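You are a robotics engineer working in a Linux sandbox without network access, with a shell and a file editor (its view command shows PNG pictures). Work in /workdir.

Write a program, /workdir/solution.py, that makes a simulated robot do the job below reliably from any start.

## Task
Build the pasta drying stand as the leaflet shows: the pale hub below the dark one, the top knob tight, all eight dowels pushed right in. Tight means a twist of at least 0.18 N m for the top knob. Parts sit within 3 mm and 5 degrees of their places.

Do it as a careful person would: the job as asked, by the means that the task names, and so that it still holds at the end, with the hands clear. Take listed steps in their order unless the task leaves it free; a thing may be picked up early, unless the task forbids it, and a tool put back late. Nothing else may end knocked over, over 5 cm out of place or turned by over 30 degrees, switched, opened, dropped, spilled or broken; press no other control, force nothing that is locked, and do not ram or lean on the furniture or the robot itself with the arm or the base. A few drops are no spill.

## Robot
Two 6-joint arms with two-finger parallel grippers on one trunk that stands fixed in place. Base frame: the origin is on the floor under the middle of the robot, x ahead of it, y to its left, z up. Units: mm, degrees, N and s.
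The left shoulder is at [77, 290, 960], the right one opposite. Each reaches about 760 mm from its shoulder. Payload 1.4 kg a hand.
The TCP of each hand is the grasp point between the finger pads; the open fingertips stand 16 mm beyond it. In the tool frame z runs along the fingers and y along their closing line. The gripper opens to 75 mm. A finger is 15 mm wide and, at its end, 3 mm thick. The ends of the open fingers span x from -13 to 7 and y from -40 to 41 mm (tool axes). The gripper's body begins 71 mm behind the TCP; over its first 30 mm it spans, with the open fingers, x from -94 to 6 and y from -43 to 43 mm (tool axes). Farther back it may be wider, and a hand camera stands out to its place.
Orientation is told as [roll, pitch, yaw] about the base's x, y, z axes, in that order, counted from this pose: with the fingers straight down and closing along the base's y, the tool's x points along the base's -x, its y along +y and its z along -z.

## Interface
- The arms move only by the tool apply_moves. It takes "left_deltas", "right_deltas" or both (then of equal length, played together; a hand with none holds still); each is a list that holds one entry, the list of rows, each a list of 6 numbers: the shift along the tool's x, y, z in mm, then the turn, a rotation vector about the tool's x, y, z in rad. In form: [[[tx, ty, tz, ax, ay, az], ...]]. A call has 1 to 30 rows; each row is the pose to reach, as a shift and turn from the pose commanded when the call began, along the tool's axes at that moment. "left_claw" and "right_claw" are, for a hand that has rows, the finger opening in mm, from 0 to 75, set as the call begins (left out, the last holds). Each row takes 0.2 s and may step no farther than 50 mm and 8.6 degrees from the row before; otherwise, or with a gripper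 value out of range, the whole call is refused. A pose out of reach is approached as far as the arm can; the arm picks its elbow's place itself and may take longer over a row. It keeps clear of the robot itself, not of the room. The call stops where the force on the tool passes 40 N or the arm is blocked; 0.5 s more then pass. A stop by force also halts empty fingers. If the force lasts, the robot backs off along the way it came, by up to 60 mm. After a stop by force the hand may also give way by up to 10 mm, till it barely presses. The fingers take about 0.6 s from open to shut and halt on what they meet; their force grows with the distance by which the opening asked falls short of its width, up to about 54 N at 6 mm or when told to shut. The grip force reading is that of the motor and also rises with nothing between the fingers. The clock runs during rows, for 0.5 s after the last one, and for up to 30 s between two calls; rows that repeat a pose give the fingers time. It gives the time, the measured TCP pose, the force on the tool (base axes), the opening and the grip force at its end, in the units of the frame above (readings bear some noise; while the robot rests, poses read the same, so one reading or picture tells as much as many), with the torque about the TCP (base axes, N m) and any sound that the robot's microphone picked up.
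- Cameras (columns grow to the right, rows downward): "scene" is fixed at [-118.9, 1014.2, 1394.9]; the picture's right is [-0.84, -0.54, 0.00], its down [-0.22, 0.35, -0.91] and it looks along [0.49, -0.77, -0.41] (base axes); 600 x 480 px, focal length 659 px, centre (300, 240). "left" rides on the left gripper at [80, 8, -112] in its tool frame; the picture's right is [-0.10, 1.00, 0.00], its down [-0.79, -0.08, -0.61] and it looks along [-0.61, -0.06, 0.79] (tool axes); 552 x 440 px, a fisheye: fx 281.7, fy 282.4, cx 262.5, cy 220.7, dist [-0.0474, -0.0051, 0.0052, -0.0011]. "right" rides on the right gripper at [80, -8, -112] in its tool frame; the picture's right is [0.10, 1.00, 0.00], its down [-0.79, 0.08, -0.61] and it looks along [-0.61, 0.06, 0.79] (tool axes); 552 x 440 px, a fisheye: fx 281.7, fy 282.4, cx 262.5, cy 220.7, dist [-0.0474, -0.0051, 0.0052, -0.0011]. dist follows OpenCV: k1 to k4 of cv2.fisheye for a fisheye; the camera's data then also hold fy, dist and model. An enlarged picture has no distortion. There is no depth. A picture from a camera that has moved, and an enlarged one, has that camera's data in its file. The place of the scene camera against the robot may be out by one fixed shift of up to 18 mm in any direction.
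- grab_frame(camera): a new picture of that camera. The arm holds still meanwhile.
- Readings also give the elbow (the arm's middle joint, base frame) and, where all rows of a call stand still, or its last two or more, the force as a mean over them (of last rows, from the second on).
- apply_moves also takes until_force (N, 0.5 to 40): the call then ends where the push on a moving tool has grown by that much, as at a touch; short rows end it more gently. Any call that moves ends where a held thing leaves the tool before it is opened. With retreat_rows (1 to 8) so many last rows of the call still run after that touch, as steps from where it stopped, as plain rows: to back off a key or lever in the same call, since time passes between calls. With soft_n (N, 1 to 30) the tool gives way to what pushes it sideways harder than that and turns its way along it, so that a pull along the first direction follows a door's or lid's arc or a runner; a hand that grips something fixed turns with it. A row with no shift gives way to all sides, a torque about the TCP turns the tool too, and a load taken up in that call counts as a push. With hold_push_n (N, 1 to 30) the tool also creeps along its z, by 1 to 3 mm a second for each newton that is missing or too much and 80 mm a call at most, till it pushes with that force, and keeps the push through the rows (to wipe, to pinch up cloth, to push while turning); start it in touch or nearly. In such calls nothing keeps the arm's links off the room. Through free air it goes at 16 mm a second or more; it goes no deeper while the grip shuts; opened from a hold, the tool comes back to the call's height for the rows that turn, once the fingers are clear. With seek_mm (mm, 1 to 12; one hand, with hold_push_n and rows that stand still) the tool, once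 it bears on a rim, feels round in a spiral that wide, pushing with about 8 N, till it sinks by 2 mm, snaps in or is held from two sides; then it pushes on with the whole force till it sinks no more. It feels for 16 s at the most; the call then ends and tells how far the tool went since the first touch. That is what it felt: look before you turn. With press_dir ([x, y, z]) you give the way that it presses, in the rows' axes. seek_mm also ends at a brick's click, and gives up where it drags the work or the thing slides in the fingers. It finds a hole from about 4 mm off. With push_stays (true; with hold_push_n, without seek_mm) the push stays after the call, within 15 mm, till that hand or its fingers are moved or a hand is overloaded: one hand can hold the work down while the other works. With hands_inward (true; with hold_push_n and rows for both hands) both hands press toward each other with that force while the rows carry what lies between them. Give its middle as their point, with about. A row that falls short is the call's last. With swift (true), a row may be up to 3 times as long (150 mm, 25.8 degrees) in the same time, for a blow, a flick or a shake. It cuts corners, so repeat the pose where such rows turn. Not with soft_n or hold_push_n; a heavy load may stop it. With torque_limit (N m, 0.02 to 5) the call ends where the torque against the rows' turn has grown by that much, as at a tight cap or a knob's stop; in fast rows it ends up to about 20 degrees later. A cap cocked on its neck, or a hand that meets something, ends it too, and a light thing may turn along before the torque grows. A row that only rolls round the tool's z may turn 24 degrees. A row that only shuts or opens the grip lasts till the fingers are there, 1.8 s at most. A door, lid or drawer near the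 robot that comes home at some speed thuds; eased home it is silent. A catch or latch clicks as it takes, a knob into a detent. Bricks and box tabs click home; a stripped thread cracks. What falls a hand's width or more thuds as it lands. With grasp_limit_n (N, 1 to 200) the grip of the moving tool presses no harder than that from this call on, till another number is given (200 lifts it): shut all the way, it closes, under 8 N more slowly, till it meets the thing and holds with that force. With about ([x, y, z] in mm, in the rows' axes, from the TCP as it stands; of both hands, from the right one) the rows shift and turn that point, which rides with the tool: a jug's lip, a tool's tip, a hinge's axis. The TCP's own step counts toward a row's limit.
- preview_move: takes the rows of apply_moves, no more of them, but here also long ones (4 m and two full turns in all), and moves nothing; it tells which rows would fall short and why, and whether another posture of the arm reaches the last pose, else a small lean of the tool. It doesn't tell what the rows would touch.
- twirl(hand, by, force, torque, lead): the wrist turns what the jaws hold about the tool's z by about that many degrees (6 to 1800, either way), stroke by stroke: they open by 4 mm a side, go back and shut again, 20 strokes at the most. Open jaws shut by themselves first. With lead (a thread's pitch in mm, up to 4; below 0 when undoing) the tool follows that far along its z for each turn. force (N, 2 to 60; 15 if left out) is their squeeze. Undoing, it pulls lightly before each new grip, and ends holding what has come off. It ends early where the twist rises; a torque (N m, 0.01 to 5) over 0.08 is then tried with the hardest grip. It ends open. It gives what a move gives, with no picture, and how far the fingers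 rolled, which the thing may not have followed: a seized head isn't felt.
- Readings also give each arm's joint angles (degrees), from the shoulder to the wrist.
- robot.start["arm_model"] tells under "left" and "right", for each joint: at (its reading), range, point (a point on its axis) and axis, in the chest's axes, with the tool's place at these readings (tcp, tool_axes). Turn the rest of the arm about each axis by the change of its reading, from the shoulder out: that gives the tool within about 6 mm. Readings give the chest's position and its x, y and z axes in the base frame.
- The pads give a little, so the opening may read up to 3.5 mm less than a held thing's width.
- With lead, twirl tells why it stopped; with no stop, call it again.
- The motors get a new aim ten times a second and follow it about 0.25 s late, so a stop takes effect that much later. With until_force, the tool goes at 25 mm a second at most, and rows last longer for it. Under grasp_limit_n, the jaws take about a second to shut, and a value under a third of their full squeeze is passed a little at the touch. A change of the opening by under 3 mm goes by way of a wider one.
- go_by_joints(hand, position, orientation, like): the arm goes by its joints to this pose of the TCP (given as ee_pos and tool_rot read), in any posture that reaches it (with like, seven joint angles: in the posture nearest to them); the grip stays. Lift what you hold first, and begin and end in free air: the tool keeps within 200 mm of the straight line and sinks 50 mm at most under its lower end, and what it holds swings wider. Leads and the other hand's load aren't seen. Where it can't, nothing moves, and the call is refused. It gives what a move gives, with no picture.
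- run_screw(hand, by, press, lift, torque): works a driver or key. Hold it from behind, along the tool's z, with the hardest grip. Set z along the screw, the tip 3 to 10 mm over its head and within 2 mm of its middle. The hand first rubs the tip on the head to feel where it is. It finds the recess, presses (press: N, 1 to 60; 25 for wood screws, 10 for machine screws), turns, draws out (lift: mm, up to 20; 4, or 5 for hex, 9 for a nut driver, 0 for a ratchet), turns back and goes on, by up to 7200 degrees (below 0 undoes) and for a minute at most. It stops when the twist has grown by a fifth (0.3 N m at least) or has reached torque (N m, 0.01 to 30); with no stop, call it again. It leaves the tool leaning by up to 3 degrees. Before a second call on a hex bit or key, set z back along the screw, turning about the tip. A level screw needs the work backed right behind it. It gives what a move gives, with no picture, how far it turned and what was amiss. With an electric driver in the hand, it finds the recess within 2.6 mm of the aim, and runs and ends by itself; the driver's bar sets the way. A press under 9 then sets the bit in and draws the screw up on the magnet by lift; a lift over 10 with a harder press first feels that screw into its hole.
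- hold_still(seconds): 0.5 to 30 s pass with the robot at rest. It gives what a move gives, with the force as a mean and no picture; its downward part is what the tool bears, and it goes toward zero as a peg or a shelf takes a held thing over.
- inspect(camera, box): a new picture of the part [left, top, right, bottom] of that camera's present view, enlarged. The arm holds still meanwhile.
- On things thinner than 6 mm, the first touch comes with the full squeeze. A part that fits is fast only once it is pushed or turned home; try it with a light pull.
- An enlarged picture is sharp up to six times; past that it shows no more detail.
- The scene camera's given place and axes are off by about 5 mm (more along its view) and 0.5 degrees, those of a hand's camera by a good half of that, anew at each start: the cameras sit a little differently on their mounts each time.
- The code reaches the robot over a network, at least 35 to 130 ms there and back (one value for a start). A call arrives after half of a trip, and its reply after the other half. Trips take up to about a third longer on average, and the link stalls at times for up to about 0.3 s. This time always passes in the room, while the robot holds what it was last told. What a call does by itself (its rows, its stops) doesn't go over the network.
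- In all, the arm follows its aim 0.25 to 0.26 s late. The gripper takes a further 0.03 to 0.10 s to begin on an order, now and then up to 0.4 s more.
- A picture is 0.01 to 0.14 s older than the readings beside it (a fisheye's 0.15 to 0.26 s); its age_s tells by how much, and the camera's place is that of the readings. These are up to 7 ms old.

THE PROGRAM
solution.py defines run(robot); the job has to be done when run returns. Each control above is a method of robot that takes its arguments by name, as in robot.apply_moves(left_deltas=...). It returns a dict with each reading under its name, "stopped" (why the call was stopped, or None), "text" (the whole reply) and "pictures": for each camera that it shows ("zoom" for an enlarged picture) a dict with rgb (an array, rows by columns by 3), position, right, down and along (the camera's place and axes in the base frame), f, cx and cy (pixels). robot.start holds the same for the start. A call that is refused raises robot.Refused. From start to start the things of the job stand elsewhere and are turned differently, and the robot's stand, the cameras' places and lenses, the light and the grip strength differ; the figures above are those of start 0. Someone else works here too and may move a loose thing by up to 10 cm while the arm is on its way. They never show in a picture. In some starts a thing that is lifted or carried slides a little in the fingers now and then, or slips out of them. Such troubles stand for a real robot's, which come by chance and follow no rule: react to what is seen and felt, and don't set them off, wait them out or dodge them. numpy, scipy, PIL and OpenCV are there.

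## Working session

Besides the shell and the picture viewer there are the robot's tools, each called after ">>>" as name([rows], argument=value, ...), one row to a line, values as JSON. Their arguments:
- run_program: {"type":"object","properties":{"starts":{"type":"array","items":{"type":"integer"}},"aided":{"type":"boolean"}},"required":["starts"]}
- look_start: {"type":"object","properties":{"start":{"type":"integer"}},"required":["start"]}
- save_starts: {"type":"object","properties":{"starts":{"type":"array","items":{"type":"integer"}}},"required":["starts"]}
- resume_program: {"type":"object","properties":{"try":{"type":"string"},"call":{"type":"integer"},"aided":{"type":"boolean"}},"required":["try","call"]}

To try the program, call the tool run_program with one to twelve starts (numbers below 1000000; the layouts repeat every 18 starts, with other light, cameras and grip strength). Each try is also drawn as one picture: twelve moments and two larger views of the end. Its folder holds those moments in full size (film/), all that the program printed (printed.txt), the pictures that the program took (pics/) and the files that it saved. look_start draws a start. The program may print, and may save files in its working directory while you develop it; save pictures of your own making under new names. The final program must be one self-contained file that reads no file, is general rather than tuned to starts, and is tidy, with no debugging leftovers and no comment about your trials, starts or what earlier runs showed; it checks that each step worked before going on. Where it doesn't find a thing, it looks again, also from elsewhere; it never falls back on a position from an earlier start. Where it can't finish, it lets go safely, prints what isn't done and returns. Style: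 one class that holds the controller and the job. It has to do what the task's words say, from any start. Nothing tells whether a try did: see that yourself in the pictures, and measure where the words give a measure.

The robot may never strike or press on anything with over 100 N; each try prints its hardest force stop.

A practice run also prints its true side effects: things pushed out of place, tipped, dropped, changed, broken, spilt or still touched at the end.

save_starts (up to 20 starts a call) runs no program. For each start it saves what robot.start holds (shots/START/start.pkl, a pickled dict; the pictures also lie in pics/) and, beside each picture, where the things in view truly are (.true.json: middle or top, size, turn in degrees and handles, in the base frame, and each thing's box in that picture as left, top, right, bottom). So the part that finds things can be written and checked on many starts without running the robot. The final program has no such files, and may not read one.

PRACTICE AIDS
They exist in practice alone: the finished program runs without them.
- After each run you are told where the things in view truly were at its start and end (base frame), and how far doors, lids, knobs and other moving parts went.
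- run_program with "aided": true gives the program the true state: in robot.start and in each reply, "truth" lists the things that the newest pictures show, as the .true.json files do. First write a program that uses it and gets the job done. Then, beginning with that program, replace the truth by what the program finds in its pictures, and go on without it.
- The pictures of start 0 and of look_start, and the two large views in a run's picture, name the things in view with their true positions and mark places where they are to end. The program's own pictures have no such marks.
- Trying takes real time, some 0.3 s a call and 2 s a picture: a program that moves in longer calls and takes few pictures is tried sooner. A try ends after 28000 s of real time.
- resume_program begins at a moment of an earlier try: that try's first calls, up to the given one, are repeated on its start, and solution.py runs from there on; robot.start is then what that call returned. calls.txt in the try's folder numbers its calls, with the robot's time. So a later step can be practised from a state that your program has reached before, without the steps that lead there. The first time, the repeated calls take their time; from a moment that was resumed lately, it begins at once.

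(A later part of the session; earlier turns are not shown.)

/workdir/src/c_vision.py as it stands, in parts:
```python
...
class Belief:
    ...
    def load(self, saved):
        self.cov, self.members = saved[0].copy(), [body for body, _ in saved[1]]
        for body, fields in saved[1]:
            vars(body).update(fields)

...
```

>>> run_program(starts=[0,1,4,6,10,14,15,17], aided=true)

```text
start 0: the program ran to its end; ended at 14 s after 22 calls; force stops 0; side effects: none; picture: runs/011_start0/film.png
truly, at the start (base frame, mm): drilled foot bar middle [567.0, 143.0, 755.0], turned -180.0 degrees; cross bar middle [686.0, -41.0, 755.0], turned -83.0 degrees; post middle [538.0, -225.0, 753.0], turned -91.0 degrees; lifting rod middle [718.0, -283.0, 818.0], turned -176.0 degrees; pale hub middle [396.0, -293.0, 754.0], turned -86.0 degrees; dowel middle [426.0, 359.0, 757.0], turned 165.0 degrees; dowel middle [467.0, 349.0, 757.0], turned 165.0 degrees; dowel middle [508.0, 338.0, 757.0], turned 165.0 degrees; dowel middle [548.0, 328.0, 757.0], turned 165.0 degrees; dark hub middle [485.0, -339.0, 754.0], turned -63.0 degrees; dowel middle [589.0, 317.0, 757.0], turned 165.0 degrees; dowel middle [630.0, 306.0, 757.0], turned 165.0 degrees; dowel middle [670.0, 296.0, 757.0], turned 165.0 degrees; dowel middle [711.0, 285.0, 757.0], turned 165.0 degrees; spacer middle [537.0, -162.0, 760.0], turned 55.0 degrees; cover disc middle [495.0, -442.0, 745.0], turned 15.0 degrees
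truly, at the end (base frame, mm): drilled foot bar middle [567.0, 143.0, 755.0], turned -180.0 degrees; cross bar middle [686.0, -41.0, 755.0], turned -83.0 degrees; post middle [538.0, -225.0, 753.0], turned -91.0 degrees; lifting rod middle [718.0, -283.0, 818.0], turned -176.0 degrees; pale hub middle [396.0, -293.0, 754.0], turned -86.0 degrees; dowel middle [426.0, 359.0, 757.0], turned 165.0 degrees; dowel middle [467.0, 349.0, 757.0], turned 165.0 degrees; dowel middle [508.0, 338.0, 757.0], turned 165.0 degrees; dowel middle [548.0, 328.0, 757.0], turned 165.0 degrees; dark hub middle [485.0, -339.0, 754.0], turned -63.0 degrees; dowel middle [589.0, 317.0, 757.0], turned 165.0 degrees; dowel middle [630.0, 306.0, 757.0], turned 165.0 degrees; dowel middle [670.0, 296.0, 757.0], turned 165.0 degrees; dowel middle [711.0, 285.0, 757.0], turned 165.0 degrees; spacer middle [537.0, -162.0, 760.0], turned 55.0 degrees; cover disc middle [495.0, -442.0, 745.0], turned 15.0 degrees

start 1: the program ran to its end; ended at 15 s after 22 calls; force stops 0; side effects: none; picture: runs/011_start1/film.png
truly, at the start (base frame, mm): drilled foot bar middle [657.0, 210.0, 755.0], turned 7.0 degrees; cross bar middle [436.0, 95.0, 755.0], turned -71.0 degrees; post middle [498.0, -89.0, 753.0], turned -96.0 degrees; lifting rod middle [561.0, -275.0, 818.0], turned -165.0 degrees; pale hub middle [367.0, -268.0, 754.0], turned -178.0 degrees; dowel middle [349.0, 386.0, 757.0], turned -173.0 degrees; dowel middle [391.0, 392.0, 757.0], turned -173.0 degrees; dowel middle [432.0, 397.0, 757.0], turned -173.0 degrees; dowel middle [474.0, 402.0, 757.0], turned -173.0 degrees; dark hub middle [476.0, -239.0, 754.0], turned 100.0 degrees; dowel middle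 [516.0, 407.0, 757.0], turned -173.0 degrees; dowel middle [557.0, 412.0, 757.0], turned -173.0 degrees; dowel middle [599.0, 417.0, 757.0], turned -173.0 degrees; dowel middle [641.0, 423.0, 757.0], turned -173.0 degrees; spacer middle [400.0, -342.0, 760.0], turned -50.0 degrees; cover disc middle [601.0, -187.0, 745.0], turned 124.0 degrees
truly, at the end (base frame, mm): drilled foot bar middle [657.0, 210.0, 755.0], turned 7.0 degrees; cross bar middle [436.0, 95.0, 755.0], turned -71.0 degrees; post middle [498.0, -89.0, 753.0], turned -96.0 degrees; lifting rod middle [561.0, -275.0, 818.0], turned -165.0 degrees; pale hub middle [367.0, -268.0, 754.0], turned -178.0 degrees; dowel middle [349.0, 386.0, 757.0], turned -173.0 degrees; dowel middle [391.0, 392.0, 757.0], turned -173.0 degrees; dowel middle [432.0, 397.0, 757.0], turned -173.0 degrees; dowel middle [474.0, 402.0, 757.0], turned -173.0 degrees; dark hub middle [476.0, -239.0, 754.0], turned 100.0 degrees; dowel middle [516.0, 407.0, 757.0], turned -173.0 degrees; dowel middle [557.0, 412.0, 757.0], turned -173.0 degrees; dowel middle [599.0, 417.0, 757.0], turned -173.0 degrees; dowel middle [641.0, 423.0, 757.0], turned -173.0 degrees; spacer middle [400.0, -342.0, 760.0], turned -50.0 degrees; cover disc middle [601.0, -187.0, 745.0], turned 124.0 degrees

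start 4: the program ran to its end; ended at 16 s after 22 calls; force stops 0; side effects: none; picture: runs/011_start4/film.png
truly, at the start (base frame, mm): drilled foot bar middle [323.0, 139.0, 755.0], turned 105.0 degrees; cross bar middle [614.0, 360.0, 755.0], turned 84.0 degrees; post middle [377.0, -78.0, 753.0], turned -104.0 degrees; lifting rod middle [480.0, -221.0, 818.0], turned 165.0 degrees; pale hub middle [268.0, -206.0, 754.0], turned 115.0 degrees; dowel middle [252.0, 469.0, 757.0], turned 179.0 degrees; dowel middle [294.0, 468.0, 757.0], turned 179.0 degrees; dowel middle [336.0, 467.0, 757.0], turned 179.0 degrees; dowel middle [378.0, 466.0, 757.0], turned 179.0 degrees; dark hub middle [368.0, -236.0, 754.0], turned 83.0 degrees; dowel middle [420.0, 465.0, 757.0], turned 179.0 degrees; dowel middle [462.0, 464.0, 757.0], turned 179.0 degrees; dowel middle [504.0, 463.0, 757.0], turned 179.0 degrees; dowel middle [546.0, 461.0, 757.0], turned 179.0 degrees; spacer middle [479.0, 147.0, 760.0], turned -103.0 degrees; cover disc middle [491.0, -309.0, 745.0], turned 165.0 degrees
truly, at the end (base frame, mm): drilled foot bar middle [323.0, 139.0, 755.0], turned 105.0 degrees; cross bar middle [614.0, 360.0, 755.0], turned 84.0 degrees; post middle [377.0, -78.0, 753.0], turned -104.0 degrees; lifting rod middle [480.0, -221.0, 818.0], turned 165.0 degrees; pale hub middle [268.0, -206.0, 754.0], turned 115.0 degrees; dowel middle [252.0, 469.0, 757.0], turned 179.0 degrees; dowel middle [294.0, 468.0, 757.0], turned 179.0 degrees; dowel middle [336.0, 467.0, 757.0], turned 179.0 degrees; dowel middle [378.0, 466.0, 757.0], turned 179.0 degrees; dark hub middle [368.0, -236.0, 754.0], turned 83.0 degrees; dowel middle [420.0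, 465.0, 757.0], turned 179.0 degrees; dowel middle [462.0, 464.0, 757.0], turned 179.0 degrees; dowel middle [504.0, 463.0, 757.0], turned 179.0 degrees; dowel middle [546.0, 461.0, 757.0], turned 179.0 degrees; spacer middle [479.0, 147.0, 760.0], turned -103.0 degrees; cover disc middle [491.0, -309.0, 745.0], turned 165.0 degrees

start 6: the program ran to its end; ended at 16 s after 22 calls; force stops 0; side effects: none; picture: runs/011_start6/film.png
truly, at the start (base frame, mm): drilled foot bar middle [357.0, 34.0, 755.0], turned 108.0 degrees; cross bar middle [626.0, 103.0, 755.0], turned -19.0 degrees; post middle [465.0, -153.0, 753.0], turned -90.0 degrees; lifting rod middle [547.0, -321.0, 818.0], turned 144.0 degrees; pale hub middle [296.0, -240.0, 754.0], turned -87.0 degrees; dowel middle [446.0, 384.0, 757.0], turned 154.0 degrees; dowel middle [484.0, 366.0, 757.0], turned 154.0 degrees; dowel middle [521.0, 347.0, 757.0], turned 154.0 degrees; dowel middle [559.0, 329.0, 757.0], turned 154.0 degrees; dark hub middle [448.0, -312.0, 754.0], turned -99.0 degrees; dowel middle [597.0, 311.0, 757.0], turned 154.0 degrees; dowel middle [635.0, 293.0, 757.0], turned 154.0 degrees; dowel middle [673.0, 274.0, 757.0], turned 154.0 degrees; dowel middle [710.0, 256.0, 757.0], turned 154.0 degrees; spacer middle [638.0, -79.0, 760.0], turned -158.0 degrees; cover disc middle [504.0, -34.0, 745.0], turned 109.0 degrees
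truly, at the end (base frame, mm): drilled foot bar middle [357.0, 34.0, 755.0], turned 108.0 degrees; cross bar middle [626.0, 103.0, 755.0], turned -19.0 degrees; post middle [465.0, -153.0, 753.0], turned -90.0 degrees; lifting rod middle [547.0, -321.0, 818.0], turned 144.0 degrees; pale hub middle [296.0, -240.0, 754.0], turned -87.0 degrees; dowel middle [446.0, 384.0, 757.0], turned 154.0 degrees; dowel middle [484.0, 366.0, 757.0], turned 154.0 degrees; dowel middle [521.0, 347.0, 757.0], turned 154.0 degrees; dowel middle [559.0, 329.0, 757.0], turned 154.0 degrees; dark hub middle [448.0, -312.0, 754.0], turned -99.0 degrees; dowel middle [597.0, 311.0, 757.0], turned 154.0 degrees; dowel middle [635.0, 293.0, 757.0], turned 154.0 degrees; dowel middle [673.0, 274.0, 757.0], turned 154.0 degrees; dowel middle [710.0, 256.0, 757.0], turned 154.0 degrees; spacer middle [638.0, -79.0, 760.0], turned -158.0 degrees; cover disc middle [504.0, -34.0, 745.0], turned 109.0 degrees

start 10: the program ran to its end; ended at 15 s after 22 calls; force stops 0; side effects: none; picture: runs/011_start10/film.png
truly, at the start (base frame, mm): drilled foot bar middle [485.0, -80.0, 755.0], turned 8.0 degrees; cross bar middle [579.0, 78.0, 755.0], turned 175.0 degrees; post middle [401.0, -236.0, 753.0], turned -89.0 degrees; lifting rod middle [458.0, -413.0, 818.0], turned 165.0 degrees; pale hub middle [248.0, -351.0, 754.0], turned -64.0 degrees; dowel middle [252.0, 272.0, 757.0], turned -154.0 degrees; dowel middle [289.0, 290.0, 757.0], turned -154.0 degrees; dowel middle [327.0, 308.0, 757.0], turned -154.0 degrees; dowel middle [365.0, 326.0, 757.0], turned -154.0 degrees; dark hub middle [379.0, -319.0, 754.0], turned -98.0 degrees; dowel middle [403.0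, 344.0, 757.0], turned -154.0 degrees; dowel middle [441.0, 362.0, 757.0], turned -154.0 degrees; dowel middle [479.0, 381.0, 757.0], turned -154.0 degrees; dowel middle [517.0, 399.0, 757.0], turned -154.0 degrees; spacer middle [545.0, -324.0, 760.0], turned 136.0 degrees; cover disc middle [356.0, -409.0, 745.0], turned 67.0 degrees
truly, at the end (base frame, mm): drilled foot bar middle [485.0, -80.0, 755.0], turned 8.0 degrees; cross bar middle [579.0, 78.0, 755.0], turned 175.0 degrees; post middle [401.0, -236.0, 753.0], turned -89.0 degrees; lifting rod middle [458.0, -413.0, 818.0], turned 165.0 degrees; pale hub middle [248.0, -351.0, 754.0], turned -64.0 degrees; dowel middle [252.0, 272.0, 757.0], turned -154.0 degrees; dowel middle [289.0, 290.0, 757.0], turned -154.0 degrees; dowel middle [327.0, 308.0, 757.0], turned -154.0 degrees; dowel middle [365.0, 326.0, 757.0], turned -154.0 degrees; dark hub middle [379.0, -319.0, 754.0], turned -98.0 degrees; dowel middle [403.0, 344.0, 757.0], turned -154.0 degrees; dowel middle [441.0, 362.0, 757.0], turned -154.0 degrees; dowel middle [479.0, 381.0, 757.0], turned -154.0 degrees; dowel middle [517.0, 399.0, 757.0], turned -154.0 degrees; spacer middle [545.0, -324.0, 760.0], turned 136.0 degrees; cover disc middle [356.0, -409.0, 745.0], turned 67.0 degrees

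start 14: the program ran to its end; ended at 16 s after 22 calls; force stops 0; side effects: none; picture: runs/011_start14/film.png
truly, at the start (base frame, mm): drilled foot bar middle [493.0, -77.0, 755.0], turned 71.0 degrees; cross bar middle [455.0, 130.0, 755.0], turned 7.0 degrees; post middle [532.0, -260.0, 753.0], turned -86.0 degrees; lifting rod middle [586.0, -332.0, 818.0], turned 164.0 degrees; pale hub middle [332.0, -381.0, 754.0], turned -58.0 degrees; dowel middle [342.0, 305.0, 757.0], turned 176.0 degrees; dowel middle [384.0, 302.0, 757.0], turned 176.0 degrees; dowel middle [426.0, 299.0, 757.0], turned 176.0 degrees; dowel middle [468.0, 296.0, 757.0], turned 176.0 degrees; dark hub middle [433.0, -390.0, 754.0], turned -107.0 degrees; dowel middle [510.0, 293.0, 757.0], turned 176.0 degrees; dowel middle [552.0, 290.0, 757.0], turned 176.0 degrees; dowel middle [594.0, 287.0, 757.0], turned 176.0 degrees; dowel middle [636.0, 284.0, 757.0], turned 176.0 degrees; spacer middle [488.0, -520.0, 760.0], turned -27.0 degrees; cover disc middle [353.0, -177.0, 745.0], turned 44.0 degrees
truly, at the end (base frame, mm): drilled foot bar middle [493.0, -77.0, 755.0], turned 71.0 degrees; cross bar middle [455.0, 130.0, 755.0], turned 7.0 degrees; post middle [532.0, -260.0, 753.0], turned -86.0 degrees; lifting rod middle [586.0, -332.0, 818.0], turned 164.0 degrees; pale hub middle [332.0, -381.0, 754.0], turned -58.0 degrees; dowel middle [342.0, 305.0, 757.0], turned 176.0 degrees; dowel middle [384.0, 302.0, 757.0], turned 176.0 degrees; dowel middle [426.0, 299.0, 757.0], turned 176.0 degrees; dowel middle [468.0, 296.0, 757.0], turned 176.0 degrees; dark hub middle [433.0, -390.0, 754.0], turned -107.0 degrees; dowel middle [510.0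, 293.0, 757.0], turned 176.0 degrees; dowel middle [552.0, 290.0, 757.0], turned 176.0 degrees; dowel middle [594.0, 287.0, 757.0], turned 176.0 degrees; dowel middle [636.0, 284.0, 757.0], turned 176.0 degrees; spacer middle [488.0, -520.0, 760.0], turned -27.0 degrees; cover disc middle [353.0, -177.0, 745.0], turned 44.0 degrees

start 15: the program ran to its end; ended at 14 s after 22 calls; force stops 0; side effects: none; picture: runs/011_start15/film.png
truly, at the start (base frame, mm): drilled foot bar middle [364.0, -76.0, 755.0], turned -86.0 degrees; cross bar middle [518.0, -54.0, 755.0], turned -96.0 degrees; post middle [413.0, -257.0, 753.0], turned -95.0 degrees; lifting rod middle [573.0, -334.0, 818.0], turned 142.0 degrees; pale hub middle [293.0, -365.0, 754.0], turned -10.0 degrees; dowel middle [421.0, 171.0, 757.0], turned -167.0 degrees; dowel middle [462.0, 180.0, 757.0], turned -167.0 degrees; dowel middle [503.0, 189.0, 757.0], turned -167.0 degrees; dowel middle [544.0, 198.0, 757.0], turned -167.0 degrees; dark hub middle [401.0, -361.0, 754.0], turned -43.0 degrees; dowel middle [585.0, 208.0, 757.0], turned -167.0 degrees; dowel middle [626.0, 217.0, 757.0], turned -167.0 degrees; dowel middle [667.0, 226.0, 757.0], turned -167.0 degrees; dowel middle [708.0, 235.0, 757.0], turned -167.0 degrees; spacer middle [655.0, -258.0, 760.0], turned 47.0 degrees; cover disc middle [522.0, -492.0, 745.0], turned 34.0 degrees
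truly, at the end (base frame, mm): drilled foot bar middle [364.0, -76.0, 755.0], turned -86.0 degrees; cross bar middle [518.0, -54.0, 755.0], turned -96.0 degrees; post middle [413.0, -257.0, 753.0], turned -95.0 degrees; lifting rod middle [573.0, -334.0, 818.0], turned 142.0 degrees; pale hub middle [293.0, -365.0, 754.0], turned -10.0 degrees; dowel middle [421.0, 171.0, 757.0], turned -167.0 degrees; dowel middle [462.0, 180.0, 757.0], turned -167.0 degrees; dowel middle [503.0, 189.0, 757.0], turned -167.0 degrees; dowel middle [544.0, 198.0, 757.0], turned -167.0 degrees; dark hub middle [401.0, -361.0, 754.0], turned -43.0 degrees; dowel middle [585.0, 208.0, 757.0], turned -167.0 degrees; dowel middle [626.0, 217.0, 757.0], turned -167.0 degrees; dowel middle [667.0, 226.0, 757.0], turned -167.0 degrees; dowel middle [708.0, 235.0, 757.0], turned -167.0 degrees; spacer middle [655.0, -258.0, 760.0], turned 47.0 degrees; cover disc middle [522.0, -492.0, 745.0], turned 34.0 degrees

start 17: the program ran to its end; ended at 15 s after 22 calls; force stops 0; side effects: none; picture: runs/011_start17/film.png
truly, at the start (base frame, mm): drilled foot bar middle [351.0, 187.0, 755.0], turned -16.0 degrees; cross bar middle [579.0, 191.0, 755.0], turned -90.0 degrees; post middle [374.0, -61.0, 753.0], turned -88.0 degrees; lifting rod middle [437.0, -268.0, 818.0], turned -176.0 degrees; pale hub middle [325.0, -250.0, 754.0], turned -88.0 degrees; dowel middle [330.0, 520.0, 757.0], turned 170.0 degrees; dowel middle [371.0, 512.0, 757.0], turned 170.0 degrees; dowel middle [412.0, 504.0, 757.0], turned 170.0 degrees; dowel middle [454.0, 497.0, 757.0], turned 170.0 degrees; dark hub middle [394.0, -160.0, 754.0], turned -87.0 degrees; dowel middle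 [495.0, 489.0, 757.0], turned 170.0 degrees; dowel middle [536.0, 482.0, 757.0], turned 170.0 degrees; dowel middle [578.0, 474.0, 757.0], turned 170.0 degrees; dowel middle [619.0, 466.0, 757.0], turned 170.0 degrees; spacer middle [276.0, -156.0, 760.0], turned 130.0 degrees; cover disc middle [337.0, 15.0, 745.0], turned -121.0 degrees
truly, at the end (base frame, mm): drilled foot bar middle [351.0, 187.0, 755.0], turned -16.0 degrees; cross bar middle [579.0, 191.0, 755.0], turned -90.0 degrees; post middle [374.0, -61.0, 753.0], turned -88.0 degrees; lifting rod middle [437.0, -268.0, 818.0], turned -176.0 degrees; pale hub middle [325.0, -250.0, 754.0], turned -88.0 degrees; dowel middle [330.0, 520.0, 757.0], turned 170.0 degrees; dowel middle [371.0, 512.0, 757.0], turned 170.0 degrees; dowel middle [412.0, 504.0, 757.0], turned 170.0 degrees; dowel middle [454.0, 497.0, 757.0], turned 170.0 degrees; dark hub middle [394.0, -160.0, 754.0], turned -87.0 degrees; dowel middle [495.0, 489.0, 757.0], turned 170.0 degrees; dowel middle [536.0, 482.0, 757.0], turned 170.0 degrees; dowel middle [578.0, 474.0, 757.0], turned 170.0 degrees; dowel middle [619.0, 466.0, 757.0], turned 170.0 degrees; spacer middle [276.0, -156.0, 760.0], turned 130.0 degrees; cover disc middle [337.0, 15.0, 745.0], turned -121.0 degrees
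```

```bash
cd /workdir; python3 -c "
import pickle,cv2,numpy as np
L=pickle.load(open('runs/011_start0/log.pkl','rb'))
im=np.vstack([np.hstack([L[i]['pics'][h]['rgb'] for h,i in r]) for r in ((('left',3),('left',2),('right',2),('right',3)),(('left',0),('left',1),('right',1),('right',0)))])
cv2.imwrite('v/a.png',im[:,:,::-1])"
```

```text
(no output)
```

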